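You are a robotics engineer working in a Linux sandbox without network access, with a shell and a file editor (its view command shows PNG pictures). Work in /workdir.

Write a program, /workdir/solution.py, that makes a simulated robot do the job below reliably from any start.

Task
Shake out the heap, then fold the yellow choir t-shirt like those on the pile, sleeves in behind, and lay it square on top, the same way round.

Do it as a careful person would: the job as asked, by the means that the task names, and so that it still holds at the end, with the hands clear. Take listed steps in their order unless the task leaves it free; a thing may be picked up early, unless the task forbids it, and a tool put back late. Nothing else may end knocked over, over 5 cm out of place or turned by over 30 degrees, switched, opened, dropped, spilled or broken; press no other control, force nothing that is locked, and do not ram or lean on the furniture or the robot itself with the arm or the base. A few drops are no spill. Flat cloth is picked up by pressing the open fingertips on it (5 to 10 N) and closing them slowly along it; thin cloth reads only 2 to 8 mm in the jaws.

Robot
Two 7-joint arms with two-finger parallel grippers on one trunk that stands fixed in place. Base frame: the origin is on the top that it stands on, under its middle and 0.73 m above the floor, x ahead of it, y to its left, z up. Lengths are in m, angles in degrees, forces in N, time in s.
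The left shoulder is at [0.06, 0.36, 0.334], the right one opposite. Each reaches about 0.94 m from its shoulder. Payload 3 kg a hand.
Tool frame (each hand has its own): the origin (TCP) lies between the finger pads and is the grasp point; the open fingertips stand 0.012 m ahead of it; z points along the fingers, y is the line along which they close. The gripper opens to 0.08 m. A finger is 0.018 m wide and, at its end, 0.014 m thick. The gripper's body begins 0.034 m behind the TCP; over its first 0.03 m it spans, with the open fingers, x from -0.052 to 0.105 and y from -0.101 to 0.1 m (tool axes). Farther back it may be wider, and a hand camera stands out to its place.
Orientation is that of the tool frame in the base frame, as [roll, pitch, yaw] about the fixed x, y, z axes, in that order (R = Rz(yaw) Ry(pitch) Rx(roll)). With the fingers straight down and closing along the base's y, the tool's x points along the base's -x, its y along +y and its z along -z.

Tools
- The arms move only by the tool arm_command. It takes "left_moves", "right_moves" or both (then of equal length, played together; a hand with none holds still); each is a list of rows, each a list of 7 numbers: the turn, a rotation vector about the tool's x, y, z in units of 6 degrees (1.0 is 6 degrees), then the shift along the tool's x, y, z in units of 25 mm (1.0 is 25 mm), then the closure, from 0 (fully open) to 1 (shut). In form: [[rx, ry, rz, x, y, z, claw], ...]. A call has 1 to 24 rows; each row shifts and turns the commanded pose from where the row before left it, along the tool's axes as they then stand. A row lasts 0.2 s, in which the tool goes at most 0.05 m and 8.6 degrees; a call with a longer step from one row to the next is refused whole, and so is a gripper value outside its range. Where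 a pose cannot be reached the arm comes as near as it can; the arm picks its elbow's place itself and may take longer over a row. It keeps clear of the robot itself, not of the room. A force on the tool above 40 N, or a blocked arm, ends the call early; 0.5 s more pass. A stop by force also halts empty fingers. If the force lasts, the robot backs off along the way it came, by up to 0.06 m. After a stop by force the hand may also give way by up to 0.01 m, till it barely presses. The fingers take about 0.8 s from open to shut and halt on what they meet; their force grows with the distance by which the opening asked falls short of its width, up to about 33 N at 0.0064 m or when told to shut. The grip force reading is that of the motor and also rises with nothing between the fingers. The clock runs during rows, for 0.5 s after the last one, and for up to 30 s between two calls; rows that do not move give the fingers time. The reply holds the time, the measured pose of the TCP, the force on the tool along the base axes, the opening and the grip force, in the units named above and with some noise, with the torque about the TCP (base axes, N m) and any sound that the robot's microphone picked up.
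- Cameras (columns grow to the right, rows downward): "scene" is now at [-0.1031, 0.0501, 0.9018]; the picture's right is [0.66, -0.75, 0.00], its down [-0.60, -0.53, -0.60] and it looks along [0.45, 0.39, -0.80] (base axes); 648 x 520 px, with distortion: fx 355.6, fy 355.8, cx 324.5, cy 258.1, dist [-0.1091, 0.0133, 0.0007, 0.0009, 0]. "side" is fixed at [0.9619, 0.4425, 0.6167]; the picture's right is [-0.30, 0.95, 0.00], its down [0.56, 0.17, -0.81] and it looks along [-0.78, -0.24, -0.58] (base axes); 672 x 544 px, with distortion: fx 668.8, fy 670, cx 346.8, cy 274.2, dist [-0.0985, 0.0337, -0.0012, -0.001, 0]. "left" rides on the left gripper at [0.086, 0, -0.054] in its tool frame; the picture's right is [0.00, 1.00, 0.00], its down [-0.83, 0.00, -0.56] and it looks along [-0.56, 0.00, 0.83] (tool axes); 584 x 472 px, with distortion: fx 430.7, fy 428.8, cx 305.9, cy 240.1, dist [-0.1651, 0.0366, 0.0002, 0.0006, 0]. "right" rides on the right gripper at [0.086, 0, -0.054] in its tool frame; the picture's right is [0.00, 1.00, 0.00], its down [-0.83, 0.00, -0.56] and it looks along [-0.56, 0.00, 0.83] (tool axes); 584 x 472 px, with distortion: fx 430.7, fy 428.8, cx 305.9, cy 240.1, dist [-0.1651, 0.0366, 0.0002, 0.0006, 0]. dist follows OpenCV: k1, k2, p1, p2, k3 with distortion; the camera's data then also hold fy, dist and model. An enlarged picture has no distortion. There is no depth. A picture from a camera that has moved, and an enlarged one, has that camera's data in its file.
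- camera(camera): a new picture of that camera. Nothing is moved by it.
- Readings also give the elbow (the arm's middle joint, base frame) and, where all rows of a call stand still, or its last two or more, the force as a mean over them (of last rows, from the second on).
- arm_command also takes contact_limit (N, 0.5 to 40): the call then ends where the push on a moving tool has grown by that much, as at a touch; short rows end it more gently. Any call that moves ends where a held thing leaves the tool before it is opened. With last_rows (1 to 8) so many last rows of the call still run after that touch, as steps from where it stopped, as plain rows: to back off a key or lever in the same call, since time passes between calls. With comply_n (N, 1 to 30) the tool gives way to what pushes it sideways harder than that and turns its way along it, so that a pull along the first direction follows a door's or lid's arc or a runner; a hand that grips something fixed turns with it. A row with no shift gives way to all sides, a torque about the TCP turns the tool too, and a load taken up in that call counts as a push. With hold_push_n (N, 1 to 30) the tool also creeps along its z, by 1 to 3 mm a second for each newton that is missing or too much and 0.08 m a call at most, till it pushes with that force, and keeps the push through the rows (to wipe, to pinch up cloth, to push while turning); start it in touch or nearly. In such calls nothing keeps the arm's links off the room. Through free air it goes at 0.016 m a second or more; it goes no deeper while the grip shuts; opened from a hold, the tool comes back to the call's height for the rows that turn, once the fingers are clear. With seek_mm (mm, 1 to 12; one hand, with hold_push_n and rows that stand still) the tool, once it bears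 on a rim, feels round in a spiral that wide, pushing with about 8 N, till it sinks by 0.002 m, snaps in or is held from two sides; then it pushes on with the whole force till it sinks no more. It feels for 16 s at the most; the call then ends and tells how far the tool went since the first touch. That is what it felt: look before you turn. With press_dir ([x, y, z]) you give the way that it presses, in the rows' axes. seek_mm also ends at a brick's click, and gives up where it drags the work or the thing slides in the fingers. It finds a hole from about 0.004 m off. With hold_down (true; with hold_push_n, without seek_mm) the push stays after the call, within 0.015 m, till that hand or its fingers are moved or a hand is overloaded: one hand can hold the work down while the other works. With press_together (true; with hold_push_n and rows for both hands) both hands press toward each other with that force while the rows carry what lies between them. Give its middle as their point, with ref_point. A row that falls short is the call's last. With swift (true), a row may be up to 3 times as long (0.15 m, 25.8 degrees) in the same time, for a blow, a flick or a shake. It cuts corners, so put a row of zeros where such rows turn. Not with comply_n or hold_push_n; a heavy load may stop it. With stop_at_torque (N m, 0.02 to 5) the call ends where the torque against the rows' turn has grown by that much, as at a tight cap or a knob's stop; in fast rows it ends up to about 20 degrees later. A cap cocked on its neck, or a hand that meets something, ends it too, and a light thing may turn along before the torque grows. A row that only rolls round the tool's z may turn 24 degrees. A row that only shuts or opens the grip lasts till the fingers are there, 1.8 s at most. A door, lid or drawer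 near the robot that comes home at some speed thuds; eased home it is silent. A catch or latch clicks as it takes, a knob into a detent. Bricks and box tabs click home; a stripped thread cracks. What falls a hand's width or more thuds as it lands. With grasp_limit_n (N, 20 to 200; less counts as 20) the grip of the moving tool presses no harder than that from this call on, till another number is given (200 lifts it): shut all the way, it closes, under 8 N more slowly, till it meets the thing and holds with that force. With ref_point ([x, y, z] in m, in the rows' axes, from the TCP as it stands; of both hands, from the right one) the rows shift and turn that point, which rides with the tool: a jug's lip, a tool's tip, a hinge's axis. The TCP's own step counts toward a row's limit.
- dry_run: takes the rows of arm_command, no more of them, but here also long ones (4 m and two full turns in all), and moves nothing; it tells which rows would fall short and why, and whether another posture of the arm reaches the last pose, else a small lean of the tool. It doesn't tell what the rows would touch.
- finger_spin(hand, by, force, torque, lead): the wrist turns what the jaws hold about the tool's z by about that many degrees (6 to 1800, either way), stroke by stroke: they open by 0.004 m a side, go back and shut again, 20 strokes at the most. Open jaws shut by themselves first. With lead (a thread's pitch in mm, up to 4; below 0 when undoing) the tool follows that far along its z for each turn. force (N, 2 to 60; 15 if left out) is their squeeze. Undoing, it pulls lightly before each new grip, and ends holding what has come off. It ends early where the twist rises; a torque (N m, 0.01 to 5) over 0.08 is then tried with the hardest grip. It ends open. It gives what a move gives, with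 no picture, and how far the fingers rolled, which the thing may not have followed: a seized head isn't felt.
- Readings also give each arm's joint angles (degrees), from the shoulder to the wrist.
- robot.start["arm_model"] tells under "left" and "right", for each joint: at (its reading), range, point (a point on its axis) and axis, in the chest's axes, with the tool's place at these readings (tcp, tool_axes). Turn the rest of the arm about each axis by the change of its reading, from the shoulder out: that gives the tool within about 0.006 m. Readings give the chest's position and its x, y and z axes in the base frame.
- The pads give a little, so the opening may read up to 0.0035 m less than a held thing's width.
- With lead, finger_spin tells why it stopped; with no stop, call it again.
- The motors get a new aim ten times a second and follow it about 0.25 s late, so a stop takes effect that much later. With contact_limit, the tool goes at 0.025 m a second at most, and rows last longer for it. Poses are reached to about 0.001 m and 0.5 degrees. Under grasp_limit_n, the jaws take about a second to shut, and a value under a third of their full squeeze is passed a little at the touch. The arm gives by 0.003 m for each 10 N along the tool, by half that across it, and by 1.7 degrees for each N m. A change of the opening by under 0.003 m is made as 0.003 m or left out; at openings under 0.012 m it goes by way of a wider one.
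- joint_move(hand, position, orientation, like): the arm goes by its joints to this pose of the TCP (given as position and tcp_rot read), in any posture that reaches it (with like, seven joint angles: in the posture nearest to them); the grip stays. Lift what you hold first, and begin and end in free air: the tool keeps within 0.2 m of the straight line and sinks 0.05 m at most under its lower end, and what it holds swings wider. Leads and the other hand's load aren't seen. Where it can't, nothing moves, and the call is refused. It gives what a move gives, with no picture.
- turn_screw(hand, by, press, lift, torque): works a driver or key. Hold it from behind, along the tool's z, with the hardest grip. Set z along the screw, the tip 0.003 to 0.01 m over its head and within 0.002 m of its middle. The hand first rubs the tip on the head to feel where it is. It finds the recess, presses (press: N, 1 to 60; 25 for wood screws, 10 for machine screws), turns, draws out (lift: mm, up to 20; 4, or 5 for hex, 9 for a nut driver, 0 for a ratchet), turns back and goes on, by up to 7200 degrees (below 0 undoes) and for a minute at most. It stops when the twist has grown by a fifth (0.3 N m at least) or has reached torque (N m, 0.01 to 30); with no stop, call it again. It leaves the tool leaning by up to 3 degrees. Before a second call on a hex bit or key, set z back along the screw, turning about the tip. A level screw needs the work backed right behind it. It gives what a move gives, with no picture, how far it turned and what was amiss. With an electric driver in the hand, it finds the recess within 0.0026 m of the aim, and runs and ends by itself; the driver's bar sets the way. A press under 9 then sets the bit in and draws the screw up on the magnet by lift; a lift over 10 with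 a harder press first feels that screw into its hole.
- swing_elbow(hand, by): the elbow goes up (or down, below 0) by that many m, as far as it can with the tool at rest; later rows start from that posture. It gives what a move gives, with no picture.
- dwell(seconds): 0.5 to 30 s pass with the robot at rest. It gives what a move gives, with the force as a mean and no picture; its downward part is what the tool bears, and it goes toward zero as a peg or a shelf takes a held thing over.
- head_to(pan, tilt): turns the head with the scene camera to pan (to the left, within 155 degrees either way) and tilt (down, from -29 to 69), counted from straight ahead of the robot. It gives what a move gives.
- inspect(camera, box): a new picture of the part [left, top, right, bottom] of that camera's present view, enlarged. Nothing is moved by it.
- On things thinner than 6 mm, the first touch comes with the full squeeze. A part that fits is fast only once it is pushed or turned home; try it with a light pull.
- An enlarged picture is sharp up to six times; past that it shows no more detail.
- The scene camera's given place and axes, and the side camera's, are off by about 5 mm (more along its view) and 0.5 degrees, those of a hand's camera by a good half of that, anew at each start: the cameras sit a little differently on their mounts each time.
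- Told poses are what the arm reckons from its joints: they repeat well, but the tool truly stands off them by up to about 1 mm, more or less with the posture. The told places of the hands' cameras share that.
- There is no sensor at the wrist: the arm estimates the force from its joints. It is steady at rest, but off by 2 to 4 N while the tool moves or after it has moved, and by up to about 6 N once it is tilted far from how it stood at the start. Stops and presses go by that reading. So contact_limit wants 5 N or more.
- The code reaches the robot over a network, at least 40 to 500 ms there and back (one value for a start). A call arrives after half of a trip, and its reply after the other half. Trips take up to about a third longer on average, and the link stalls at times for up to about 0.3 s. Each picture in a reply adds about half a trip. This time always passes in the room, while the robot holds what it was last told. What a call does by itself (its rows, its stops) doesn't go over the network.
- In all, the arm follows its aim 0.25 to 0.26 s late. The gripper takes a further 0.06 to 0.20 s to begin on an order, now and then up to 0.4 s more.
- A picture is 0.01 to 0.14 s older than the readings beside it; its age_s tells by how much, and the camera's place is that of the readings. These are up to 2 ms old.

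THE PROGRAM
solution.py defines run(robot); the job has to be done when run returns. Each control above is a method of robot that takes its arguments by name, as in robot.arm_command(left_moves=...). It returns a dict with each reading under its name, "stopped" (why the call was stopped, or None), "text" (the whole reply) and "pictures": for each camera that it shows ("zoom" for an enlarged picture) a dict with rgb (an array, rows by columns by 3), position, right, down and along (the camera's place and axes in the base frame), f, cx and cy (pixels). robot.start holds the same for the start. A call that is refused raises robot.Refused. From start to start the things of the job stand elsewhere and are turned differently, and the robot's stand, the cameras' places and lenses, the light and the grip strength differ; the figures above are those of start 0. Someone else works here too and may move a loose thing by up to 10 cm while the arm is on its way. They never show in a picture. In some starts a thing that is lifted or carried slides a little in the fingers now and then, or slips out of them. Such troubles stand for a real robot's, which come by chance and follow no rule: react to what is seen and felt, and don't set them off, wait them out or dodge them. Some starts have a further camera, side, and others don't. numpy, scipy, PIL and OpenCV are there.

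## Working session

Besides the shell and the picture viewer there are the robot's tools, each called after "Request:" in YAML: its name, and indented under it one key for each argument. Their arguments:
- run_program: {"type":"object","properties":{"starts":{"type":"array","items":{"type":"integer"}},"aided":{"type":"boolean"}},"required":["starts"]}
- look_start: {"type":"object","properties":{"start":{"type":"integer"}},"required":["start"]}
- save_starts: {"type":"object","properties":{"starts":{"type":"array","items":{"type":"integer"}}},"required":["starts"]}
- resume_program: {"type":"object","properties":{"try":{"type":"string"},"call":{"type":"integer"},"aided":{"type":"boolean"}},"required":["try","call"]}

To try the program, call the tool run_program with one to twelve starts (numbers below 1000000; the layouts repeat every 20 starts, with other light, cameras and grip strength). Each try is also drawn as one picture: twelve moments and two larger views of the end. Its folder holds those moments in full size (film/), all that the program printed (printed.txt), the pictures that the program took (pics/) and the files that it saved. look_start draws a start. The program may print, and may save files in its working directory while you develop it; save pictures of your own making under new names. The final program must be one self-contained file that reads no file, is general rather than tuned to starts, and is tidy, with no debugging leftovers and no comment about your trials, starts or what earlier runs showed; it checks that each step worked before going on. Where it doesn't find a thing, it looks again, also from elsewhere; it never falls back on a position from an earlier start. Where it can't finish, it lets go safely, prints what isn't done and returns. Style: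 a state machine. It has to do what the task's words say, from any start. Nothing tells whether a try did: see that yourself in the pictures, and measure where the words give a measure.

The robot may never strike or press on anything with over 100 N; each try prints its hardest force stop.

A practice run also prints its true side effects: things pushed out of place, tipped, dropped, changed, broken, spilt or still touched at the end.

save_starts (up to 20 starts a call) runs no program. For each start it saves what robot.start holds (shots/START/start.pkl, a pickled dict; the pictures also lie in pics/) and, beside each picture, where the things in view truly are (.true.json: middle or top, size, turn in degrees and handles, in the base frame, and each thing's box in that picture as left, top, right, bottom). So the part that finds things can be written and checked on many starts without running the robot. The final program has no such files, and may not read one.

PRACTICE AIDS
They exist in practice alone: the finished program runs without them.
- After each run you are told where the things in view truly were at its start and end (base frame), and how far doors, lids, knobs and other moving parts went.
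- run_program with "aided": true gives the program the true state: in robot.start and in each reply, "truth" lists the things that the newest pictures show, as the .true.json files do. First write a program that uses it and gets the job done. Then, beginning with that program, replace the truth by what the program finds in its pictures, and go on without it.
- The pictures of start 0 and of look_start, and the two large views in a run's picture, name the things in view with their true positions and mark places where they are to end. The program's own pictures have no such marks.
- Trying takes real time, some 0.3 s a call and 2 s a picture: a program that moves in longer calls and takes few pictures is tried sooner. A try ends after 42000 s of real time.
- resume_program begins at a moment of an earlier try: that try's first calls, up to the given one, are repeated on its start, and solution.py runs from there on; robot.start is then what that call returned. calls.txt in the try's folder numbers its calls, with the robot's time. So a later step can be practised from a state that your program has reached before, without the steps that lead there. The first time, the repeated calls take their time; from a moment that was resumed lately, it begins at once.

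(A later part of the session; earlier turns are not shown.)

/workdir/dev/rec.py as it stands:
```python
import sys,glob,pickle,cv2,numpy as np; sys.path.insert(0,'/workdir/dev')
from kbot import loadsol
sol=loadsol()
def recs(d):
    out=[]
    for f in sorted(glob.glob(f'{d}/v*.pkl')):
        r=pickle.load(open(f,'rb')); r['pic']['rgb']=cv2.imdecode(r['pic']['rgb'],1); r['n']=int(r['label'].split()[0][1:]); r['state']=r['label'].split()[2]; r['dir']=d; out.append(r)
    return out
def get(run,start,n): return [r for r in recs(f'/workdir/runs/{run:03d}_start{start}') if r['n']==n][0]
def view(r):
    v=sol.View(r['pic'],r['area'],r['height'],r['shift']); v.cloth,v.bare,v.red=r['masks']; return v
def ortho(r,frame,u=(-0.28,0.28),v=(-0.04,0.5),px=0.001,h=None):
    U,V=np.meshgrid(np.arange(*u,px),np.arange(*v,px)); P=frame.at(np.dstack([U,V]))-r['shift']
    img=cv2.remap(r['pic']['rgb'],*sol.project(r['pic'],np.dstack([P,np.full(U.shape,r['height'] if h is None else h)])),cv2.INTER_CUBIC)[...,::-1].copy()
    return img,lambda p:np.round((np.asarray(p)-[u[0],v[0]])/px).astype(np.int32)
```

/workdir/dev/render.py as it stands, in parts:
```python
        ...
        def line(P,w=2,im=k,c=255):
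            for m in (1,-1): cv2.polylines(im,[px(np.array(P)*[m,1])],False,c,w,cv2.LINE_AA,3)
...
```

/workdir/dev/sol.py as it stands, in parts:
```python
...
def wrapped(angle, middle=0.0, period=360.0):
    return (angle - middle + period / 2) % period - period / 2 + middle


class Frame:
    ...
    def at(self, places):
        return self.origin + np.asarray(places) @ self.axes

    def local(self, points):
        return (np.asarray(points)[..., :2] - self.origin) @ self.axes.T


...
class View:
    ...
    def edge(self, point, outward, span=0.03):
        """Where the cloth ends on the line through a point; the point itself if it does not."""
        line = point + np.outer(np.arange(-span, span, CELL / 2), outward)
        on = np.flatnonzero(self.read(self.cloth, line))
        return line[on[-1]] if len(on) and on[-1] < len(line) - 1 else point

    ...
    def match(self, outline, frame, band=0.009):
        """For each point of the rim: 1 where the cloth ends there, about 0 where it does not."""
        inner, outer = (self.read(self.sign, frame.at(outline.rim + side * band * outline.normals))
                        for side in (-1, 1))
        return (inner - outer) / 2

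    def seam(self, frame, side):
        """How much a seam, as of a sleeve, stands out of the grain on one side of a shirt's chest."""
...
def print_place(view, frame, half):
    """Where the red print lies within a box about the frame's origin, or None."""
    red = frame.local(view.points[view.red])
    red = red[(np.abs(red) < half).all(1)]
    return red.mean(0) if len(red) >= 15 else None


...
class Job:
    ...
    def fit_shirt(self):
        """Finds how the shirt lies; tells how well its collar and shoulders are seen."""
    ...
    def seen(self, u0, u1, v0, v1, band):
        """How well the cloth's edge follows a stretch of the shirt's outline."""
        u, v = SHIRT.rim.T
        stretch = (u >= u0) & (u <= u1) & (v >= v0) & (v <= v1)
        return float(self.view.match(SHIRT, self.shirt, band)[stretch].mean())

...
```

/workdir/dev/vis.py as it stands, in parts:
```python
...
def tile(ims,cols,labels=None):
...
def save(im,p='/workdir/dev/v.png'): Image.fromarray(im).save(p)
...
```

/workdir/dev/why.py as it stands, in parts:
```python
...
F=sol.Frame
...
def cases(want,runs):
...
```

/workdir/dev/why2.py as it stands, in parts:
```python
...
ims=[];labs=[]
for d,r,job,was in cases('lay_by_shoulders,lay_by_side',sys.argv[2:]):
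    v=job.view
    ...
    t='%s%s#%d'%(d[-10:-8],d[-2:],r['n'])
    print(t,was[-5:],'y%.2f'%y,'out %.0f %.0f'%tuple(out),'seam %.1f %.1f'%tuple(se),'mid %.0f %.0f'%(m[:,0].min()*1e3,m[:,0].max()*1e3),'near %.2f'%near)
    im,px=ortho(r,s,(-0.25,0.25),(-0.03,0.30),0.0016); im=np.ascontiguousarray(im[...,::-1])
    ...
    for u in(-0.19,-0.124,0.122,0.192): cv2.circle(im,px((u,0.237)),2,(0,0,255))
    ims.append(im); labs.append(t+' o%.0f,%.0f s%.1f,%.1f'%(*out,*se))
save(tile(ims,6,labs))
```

View /workdir/dev/v.png

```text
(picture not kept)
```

```bash
cd /workdir; cat > dev/why3.py <<'E'
import sys; sys.path.insert(0,'/workdir/dev')
from why import *
from vis import top,tile,save
ims=[];labs=[];N=[]
for d,r,job,was in cases('lay_by_shoulders,lay_by_side',sys.argv[2:]):
    v=job.view
    if v.area<0.08: continue
    y=job.fit_shirt(); s=job.shirt
    if y<0.55 or not job.print_up or abs(sol.wrapped(s.angle+80))>25: continue
    notes=sol.print_place(v,F(s.at((0,0.14)),s.angle),(0.1,0.08))+(0,0.14)
    chest=F(s.at(notes),s.angle); across=np.linspace(-0.1,0.06,9)
    for _ in range(2):
        rim=[chest.local(v.edge(chest.at((u,0.292)),chest.along,0.05))[1] for u in across]
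        slope,hem=np.polyfit(across,rim,1); chest=F(chest.origin,chest.angle-np.degrees(np.arctan(slope)))
    if y>0.97: N.append([*notes,hem,chest.angle-s.angle,v.red.sum()])
    old=s; job.shirt=s=F(chest.at((0,-0.146)),chest.angle)
    cl=s.local(v.points[v.cloth]); b=cl[(cl[:,1]>0.08)&(cl[:,1]<0.19)]; m=cl[(cl[:,1]>0.215)&(cl[:,1]<0.24)]
    out=[((b[:,0]*k>0.16).sum()*4/100) for k in(-1,1)]
    se=[v.seam(s,k) for k in(-1,1)]; topv=cl[np.abs(cl[:,0])<0.085,1].min(); y2=v.match(sol.YOKE,s,0.018).mean(); hs=job.seen(-0.1,0.07,0.4,0.5,band=0.024)
    if not eval(sys.argv[1]): continue
    t='%s%s#%d'%(d[-10:-8],d[-2:],r['n'])
    print(t,was[-5:],'y%.2f %.2f'%(y,y2),'out %.0f %.0f'%tuple(out),'seam %.1f %.1f'%tuple(se),'mid %.0f %.0f'%(m[:,0].min()*1e3,m[:,0].max()*1e3),'top %.0f hem %.0f %.1f ang %.0f (%+.0f) red %d'%(topv*1e3,hem*1e3+146,hs,s.angle,s.angle-old.angle,v.red.sum()))
    im,px=ortho(r,s,(-0.25,0.25),(-0.03,0.47),0.0021); im=np.ascontiguousarray(im[...,::-1])
    for u in(-0.085,0.085): cv2.line(im,px((u,0)),px((u,0.23)),(255,0,0),1)
    for u in(-0.19,-0.124,0.122,0.192): cv2.circle(im,px((u,0.237)),2,(0,0,255))
    ims.append(im); labs.append(t+' s%.1f,%.1f'%(*se,))
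print(np.median(N,0),np.std(N,0))
save(tile(ims,8,labs))
E
python dev/why3.py "was!='halve' or max(se)>3.8" 019 020 022
```

```text
1922#128 _side y0.95 0.90 out 0 46 seam 6.9 2.7 mid -126 150 top 10 hem 434 1.0 ang -82 (-3) red 178
1925#59 e_hem y0.70 0.92 out 35 6 seam 11.4 6.9 mid -170 137 top 5 hem 409 0.0 ang -86 (-2) red 212
1925#93 e_hem y0.73 0.38 out 1 51 seam 2.1 2.2 mid -215 178 top -16 hem 402 0.0 ang -33 (+25) red 157
1925#191 _side y0.82 0.90 out 0 31 seam 6.1 2.2 mid -136 161 top -8 hem 432 1.0 ang -87 (-6) red 187
1927#51 e_hem y0.97 0.35 out 0 19 seam 45.0 5.9 mid -159 183 top 18 hem 435 0.9 ang -85 (-16) red 165
1933#119 _side y1.00 0.88 out 0 15 seam 8.7 2.1 mid -149 155 top -9 hem 419 1.0 ang -82 (-2) red 200
1939#143 _side y0.98 1.00 out 0 37 seam 8.2 2.1 mid -132 152 top 6 hem 431 1.0 ang -81 (-2) red 190
2024#185 e_hem y0.80 0.73 out 22 12 seam 10.1 4.1 mid -160 128 top -0 hem 395 0.0 ang -71 (+2) red 196
2030#183 _side y1.00 0.98 out 0 19 seam 5.2 2.0 mid -118 146 top 8 hem 433 1.0 ang -85 (-1) red 204
2036#134 lders y0.87 0.00 out 37 0 seam 15.7 7.0 mid -158 116 top 35 hem 423 1.0 ang -75 (-9) red 166
2036#184 _side y0.87 0.97 out 66 0 seam 2.3 2.5 mid -157 125 top -5 hem 423 1.0 ang -80 (-1) red 215
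2036#198 _side y0.90 1.00 out 69 0 seam 2.5 2.6 mid -164 107 top -5 hem 428 1.0 ang -66 (-1) red 178
2036#212 _side y1.00 1.00 out 57 0 seam 2.3 2.4 mid -157 97 top -10 hem 427 0.9 ang -67 (+2) red 205
2036#338  y0.93 0.62 out 19 28 seam 2.7 24.4 mid -170 122 top -4 hem 416 0.8 ang -72 (-3) red 244
2223#85 lders y0.83 0.88 out 53 0 seam 26.8 14.5 mid -166 108 top -9 hem 417 0.2 ang -91 (-4) red 130
2223#103 _side y0.78 0.77 out 36 10 seam 1.9 20.4 mid -186 115 top -3 hem 423 1.0 ang -70 (-1) red 228
2223#117 e_hem y0.62 0.62 out 21 0 seam 5.8 15.7 mid -138 116 top -8 hem 404 0.0 ang -78 (+5) red 84
2223#161 _side y0.83 0.63 out 34 42 seam 2.5 2.5 mid -171 146 top -15 hem 430 1.0 ang -76 (+10) red 253
2223#175 _side y0.78 0.72 out 53 6 seam 2.5 2.4 mid -168 147 top -9 hem 426 1.0 ang -62 (+9) red 182
2223#189 e_hem y0.90 0.82 out 68 4 seam 2.7 2.4 mid -167 127 top -8 hem 436 1.0 ang -63 (-1) red 203
2223#236 _side y0.87 0.98 out 31 33 seam 10.7 2.1 mid -171 154 top -5 hem 428 1.0 ang -75 (+1) red 216
2223#320 _side y0.87 0.45 out 38 35 seam 2.4 2.3 mid -161 163 top -11 hem 427 1.0 ang -77 (-6) red 206
2223#334 e_hem y0.80 0.65 out 76 0 seam 2.5 2.3 mid -166 107 top -10 hem 434 1.0 ang -75 (-3) red 146
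2223#384 _side y0.80 0.37 out 33 28 seam 3.5 2.2 mid -154 161 top -13 hem 417 1.0 ang -82 (-13) red 218
2223#398 lders y0.73 0.63 out 60 0 seam 2.4 2.5 mid -175 118 top -8 hem 430 1.0 ang -74 (+5) red 177
2226#76 _side y1.00 1.00 out 49 0 seam 2.6 2.6 mid -163 133 top -4 hem 420 1.0 ang -79 (+6) red 216
2228#77 e_hem y0.83 0.65 out 21 21 seam 2.8 13.5 mid -156 143 top 26 hem 423 1.0 ang -71 (+12) red 213
2228#255 halve y0.87 1.00 out 4 33 seam 5.4 2.7 mid -162 149 top -2 hem 430 1.0 ang -75 (-2) red 223
2228#458 _side y0.92 1.00 out 0 46 seam 5.8 2.1 mid -123 158 top 5 hem 438 1.0 ang -81 (-2) red 227
2231#60 _side y0.92 0.97 out 34 25 seam 2.4 2.1 mid -159 145 top -2 hem 422 1.0 ang -75 (-12) red 192
2231#74 lders y0.67 0.67 out 91 0 seam 2.7 2.6 mid -172 75 top -2 hem 421 1.0 ang -86 (-5) red 188
2231#268 _side y0.98 1.00 out 0 31 seam 10.1 3.0 mid -117 152 top 6 hem 434 1.0 ang -82 (-0) red 187
2234#76 _side y1.00 0.95 out 54 0 seam 2.7 2.8 mid -152 163 top -8 hem 415 0.8 ang -87 (-6) red 209
2235#130 e_hem y0.57 0.00 out 51 0 seam 28.1 19.8 mid -185 88 top 50 hem 457 1.0 ang -86 (+3) red 234
2235#189 halve y1.00 1.00 out 0 31 seam 7.3 3.3 mid -141 142 top 6 hem 438 1.0 ang -80 (-0) red 219
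2235#260 lders y0.73 1.00 out 4 4 seam 2.4 2.4 mid -159 160 top -4 hem 429 1.0 ang -79 (-1) red 218
2237#111 e_hem y0.87 0.97 out 59 0 seam 2.3 3.0 mid -172 111 top -2 hem 421 1.0 ang -71 (+1) red 224
2237#278 _side y0.98 1.00 out 64 0 seam 2.5 2.4 mid -160 121 top -6 hem 424 1.0 ang -73 (+3) red 232
2237#292 e_hem y1.00 1.00 out 75 0 seam 2.3 2.2 mid -166 100 top -5 hem 427 1.0 ang -66 (+2) red 253
2237#357 e_hem y0.83 0.65 out 38 18 seam 2.5 4.3 mid -152 140 top -10 hem 426 1.0 ang -81 (+6) red 216
2237#493 _side y0.92 0.82 out 63 32 seam 2.5 2.4 mid -162 144 top -8 hem 421 1.0 ang -77 (-13) red 218
2237#507 e_hem y0.77 0.67 out 77 0 seam 2.2 2.3 mid -162 94 top -11 hem 426 1.0 ang -80 (-11) red 216
2247#191 _side y0.80 0.83 out 29 46 seam 2.5 2.4 mid -166 155 top -4 hem 423 1.0 ang -79 (-10) red 220
2247#205 e_hem y0.78 0.77 out 87 0 seam 2.5 2.3 mid -168 106 top -8 hem 431 1.0 ang -80 (-9) red 190
2256#76 _side y1.00 1.00 out 52 0 seam 2.5 2.5 mid -166 148 top -2 hem 425 1.0 ang -80 (+1) red 218
2256#90 _side y1.00 1.00 out 65 0 seam 2.6 2.2 mid -160 142 top -3 hem 431 1.0 ang -69 (+2) red 200
2256#104 e_hem y0.98 1.00 out 64 0 seam 2.5 2.4 mid -160 111 top -3 hem 433 1.0 ang -66 (+2) red 183
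[2.91833272e-03 1.49074188e-01 2.84533333e-01 1.04964689e+00
 2.09000000e+02] [5.56806907e-03 4.82707957e-03 6.23742530e-03 2.62453928e+00
 1.87845043e+01]
```

View /workdir/dev/v.png

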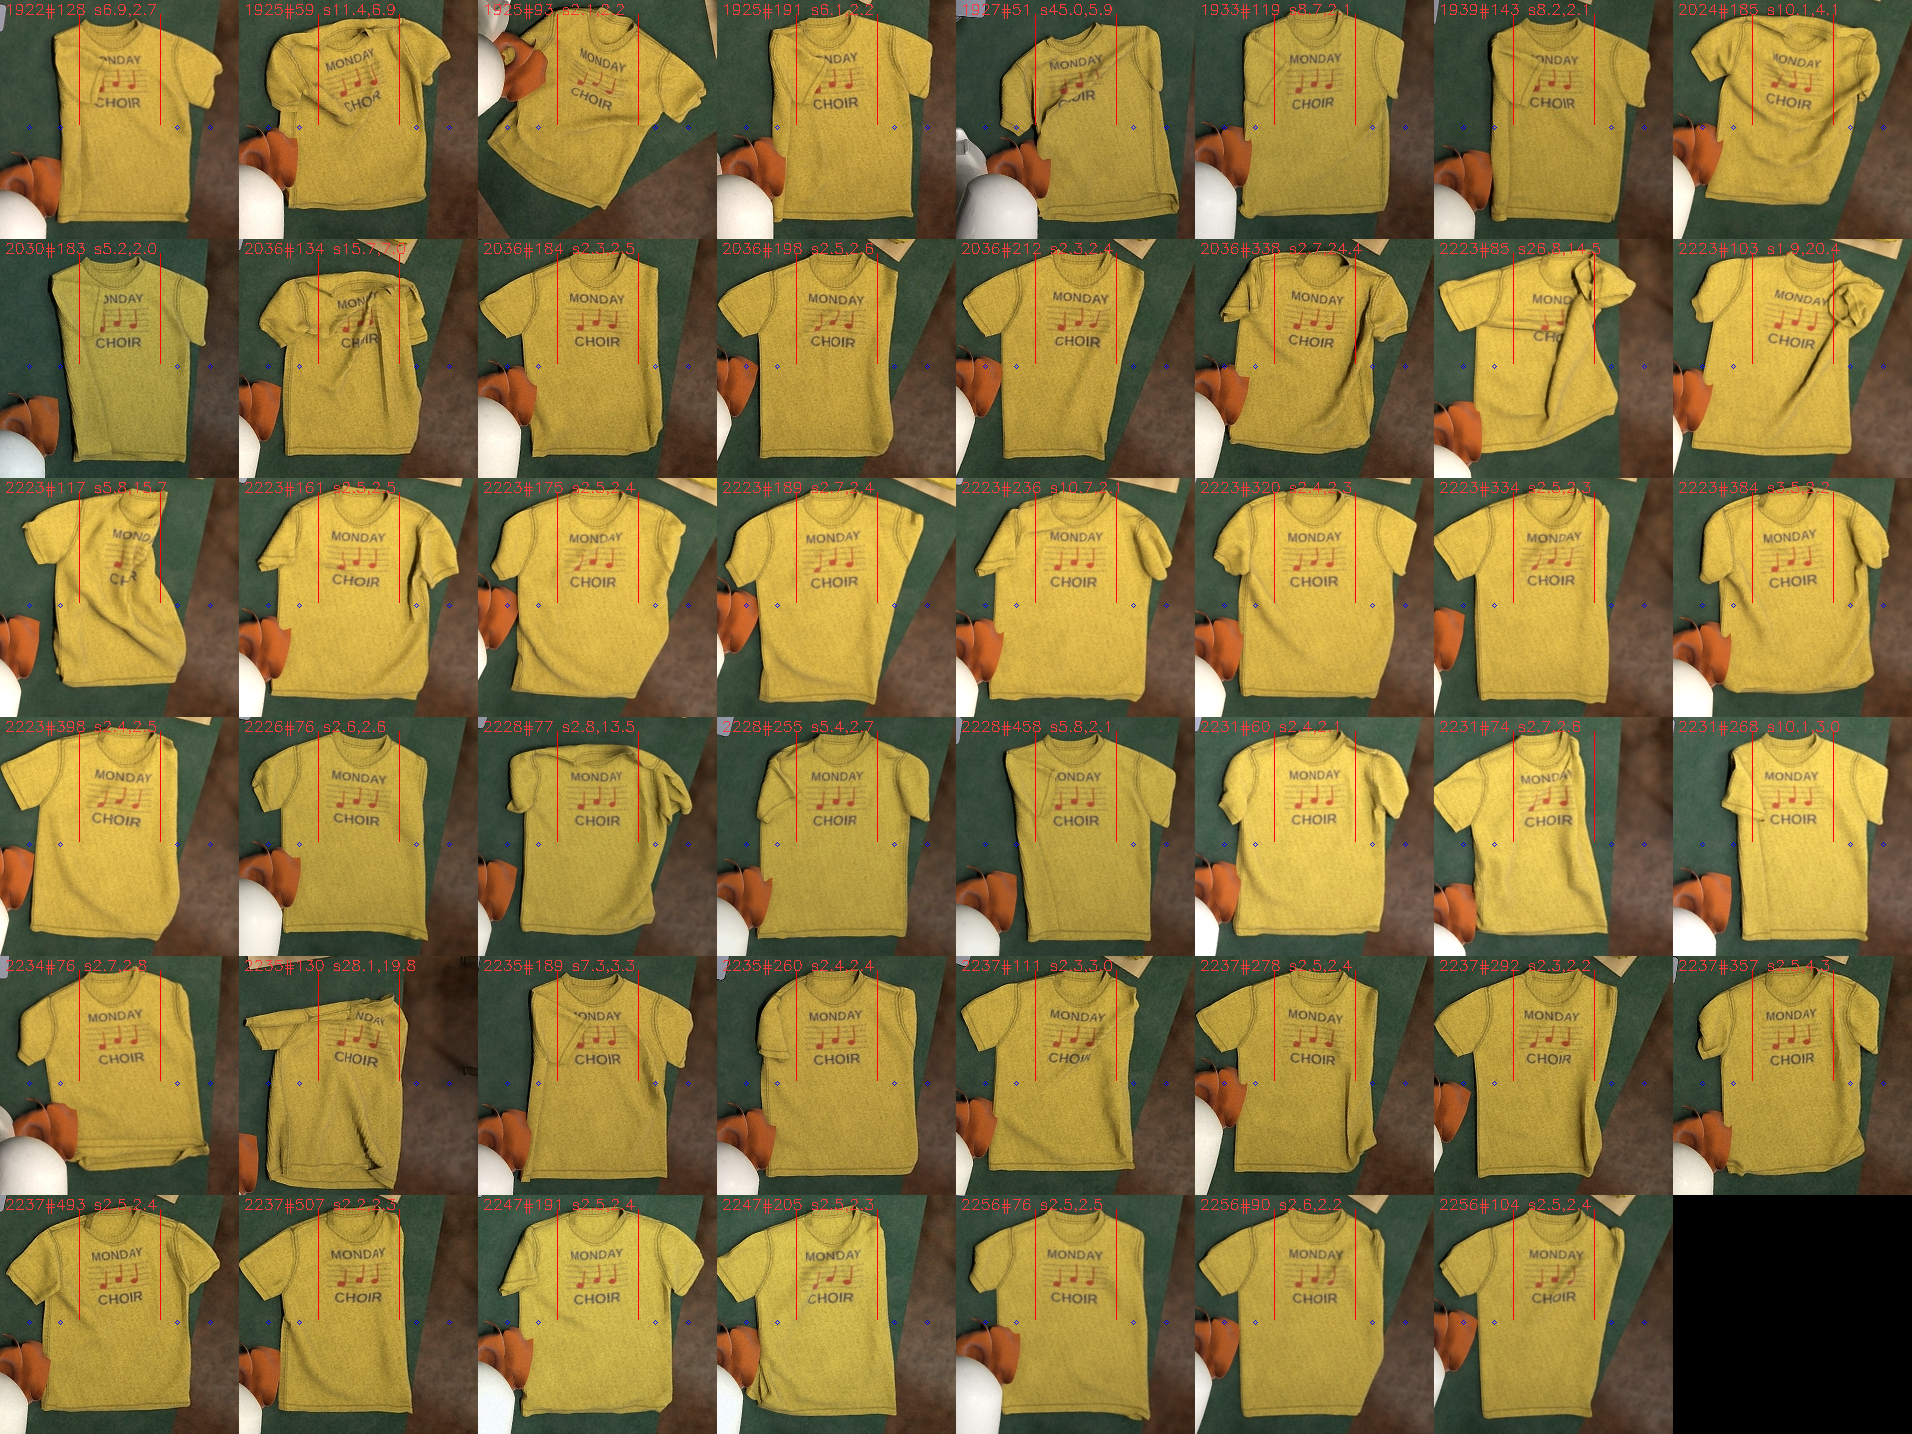

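```bash
cd /workdir; cat dev/keval.py
```

```text
from kbot import *
from multiprocessing import Pool
class FakeView:
    height=0.003; area=0.1; points=np.zeros((1,2)); cloth=np.array([True])
    def edge(self,p,o,span=0): return p
    def seam(self,*a): return 0
def one(n):
    sol=loadsol(); b=KBot(n); job=sol.Job(b); arms=job.arms; job.pile=sol.Frame(*pile_of(n)); job.table_edge=0.545; job.view=FakeView(); R={}
    arms.shake=lambda n:None; job.aimed=lambda p:p; job.close_up=lambda *a:None; job.look=lambda *a:True; job.seen=lambda *a,**k:1; job.fit_halved=lambda:0.232; sol.find_pile=lambda *a:(job.pile,1)
    def step(name,f):
        if PICK and not any(name.startswith(k) for k in PICK): return
        f(); R[name]=b.report()
    arms.park(); b.report(); flat=job.flat_frame(); sl=job.flat_frame(True); job.view.tip=lambda o,near=None,r=0:(near+0.013*o,0)
    for name,o,ang,up in (('A',(0.41,-0.03),-120,False),('A2',(0.36,-0.02),-100,False),('Aup',(0.37,-0.02),-111,True),('Aflat',flat.origin,-80,True),('Aflip',flat.origin,-74,False),('AC',(0.52,-0.28),164,True),('Afar',(0.46,-0.05),-132,False),('Anear',(0.28,-0.03),-64,True)):
        job.shirt=sol.Frame(o,ang); job.print_up=up; step(name+'t',job.take_shoulders); step(name+'l',job.lay_by_shoulders); step(name+'p',arms.park)
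    for h,hand in ((0.235,'a'),(0.18,'b')):
        arms.holding=set(); arms.park(); arms.transfer('left',sol.to((0.42,-0.06),0.018,yaw=-60)); arms.transfer('right',sol.to((0.41,-0.06-2*h+0.015),0.12,yaw=90)); b.report(); step('Bspread'+hand,job.spread)
    job.view.tip=lambda o,near=None,r=0:(near+0.013*o,0); arms.holding=set(); arms.park(); b.report()
    job.holds={'left':sol.SHOULDER_HOLD,'right':sol.HEM_HOLD}; job.print_up=False; job.lays=0
    step('Sinward',job.lay_by_side); step('Spark1',arms.park); job.print_up=True; step('Sfirst',job.lay_by_side); step('Spark1b',arms.park); job.lays=1; job.shirt=sol.Frame(flat.at((-0.045,0)),-80); step('Ssideb',job.take_side); step('Soutb',job.lay_by_side); step('Spark1c',arms.park); job.shirt=sol.Frame(flat.at((0.028,0)),flat.angle)
    step('Sside',job.take_side); step('Soutward',job.lay_by_side); step('Spark2',arms.park)
    job.shirt=sl; step('Sside2',job.take_side); step('Sout2',job.lay_by_side); step('Spark3',arms.park)
    for name,f,d,a in (('Hsl',sl,(0,0),0),('Hslin',sl,(-0.03,0),0),('Hsllow',sl,(0,0.03),0),('Hslt',sl,(0.0,0),-6),('Hslt2',sl,(-0.02,0),8),('Hflat',flat,(0,0),0),('Hflat3',flat,(0,0),4),('Hflatin',flat,(-0.03,0),4),('Hflatlow',flat,(0,0.035),0)):
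        job.shirt=sol.Frame(f.at(d),f.angle+a)
        if not job.has_room(): name+='X'
        step(name,job.halve); step('P'+name,arms.park)
    job.shirt=sl
    step('Fhalve',job.halve); step('Ffold',job.take_fold); step('Fstack',job.stack); step('Fpat',job.pat); step('Fpark3',lambda:(job.look_at_pile(0),arms.park()))
    return n,R
PICK=sys.argv[2].split(',') if len(sys.argv)>2 else None
if __name__=='__main__':
    N=eval(sys.argv[1]) if len(sys.argv)>1 else range(20)
    with Pool(2) as p: R=p.map(one,N)
    for name in sorted({k for n,r in R for k in r},key=lambda k:min(list(r).index(k) for n,r in R if k in r)):
        Q=[(n,{name:r[name]}) for n,r in R if name in r]; print(f'{len(Q):2d}',end=' '); table(Q)
```

```bash
cd /workdir/dev; sed -e "s/    for name,f,d,a in (('Hsl'.*/    for name,f,d,a in [(f'H{a}_{int(x*1000)}',flat,(x,0),a) for x in (-0.03,-0.01,0.015) for a in (4,0,-3,-6,-9)]:/" -e "s/        if not job.has_room(): name+='X'//" keval.py > keval2.py; time python keval2.py "range(0,20,1)" H 2>&1 | cut -c1-220
```

```text
20 H4_-30    meet   -2@5 (5,6) own   55@5  wall   87@5  shelf   93@6  err    0@18 rate   36@16 l3  -11@11 r3  -52@6  q4  170@12 jm 20
20 H0_-30    meet  -10@13(5,6) own   35@5  wall   99@5  shelf   63@5  err    0@7  rate   57@6  l3   23@1  r3 -146@16 q4  172@12 jm 39
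20 H-3_-30   meet  -19@7 (5,6) own   21@5  wall   61@6  shelf   32@5  err    0@5  rate   43@4  l3   36@5  r3 -145@16 q4  174@12 jm 40
20 H-6_-30   meet  -30@5 (5,6) own    6@7  wall  -21@16 shelf   12@7  err   10@16 rate   93@16 l3   27@18 r3 -149@16 q4  174@0  jm 40
20 H-9_-30   meet  -33@5 (5,6) own    3@5  wall   -7@16 shelf   98@7  err    3@5  rate  112@5  l3   26@18 r3 -148@16 q4  174@0  jm 40
20 H4_-10    meet   10@16(5,6) own   70@13 wall   82@5  shelf  107@6  err    0@16 rate   29@6  l3   24@7  r3  -45@6  q4  169@12 jm 37
20 H0_-10    meet   -2@5 (5,6) own   54@5  wall   90@5  shelf   88@6  err    0@5  rate   48@6  l3   38@7  r3  -67@6  q4  170@12 jm 40
20 H-3_-10   meet  -11@5 (5,6) own   40@5  wall   98@5  shelf   69@5  err    0@16 rate   57@5  l3   26@18 r3 -103@15 q4  172@12 jm 40
20 H-6_-10   meet  -22@5 (5,6) own   26@5  wall   64@6  shelf   51@5  err    0@12 rate   50@4  l3   26@18 r3 -145@4  q4  174@18 jm 40
20 H-9_-10   meet  -27@5 (5,6) own    9@5  wall   10@12 shelf    0@5  err    6@5  rate   63@8  l3   26@18 r3 -145@4  q4  174@0  jm 40
20 H4_15     meet    8@5 (5,6) own   52@5  wall   73@7  shelf   68@5  err    0@5  rate   20@5  l3   25@16 r3 -106@5  q4  168@12 jm 17
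20 H0_15     meet    5@5 (5,6) own   64@7  wall   86@5  shelf   69@4  err    0@3  rate   54@4  l3   38@16 r3  -69@4  q4  169@12 jm 21
20 H-3_15    meet    1@5 (5,6) own   57@7  wall   90@5  shelf   90@6  err    0@13 rate   47@5  l3   26@18 r3 -101@13 q4  170@12 jm 40
20 H-6_15    meet  -10@5 (5,6) own   51@5  wall   95@5  shelf   78@6  err    0@13 rate   57@16 l3   25@18 r3 -102@3  q4  172@12 jm 40
20 H-9_15    meet  -17@5 (5,6) own   39@5  wall   65@8  shelf   65@5  err    0@13 rate   54@16 l3   25@18 r3 -145@7  q4  173@12 jm 40
real	0m32.356s
user	1m2.137s
sys	0m0.120s
```

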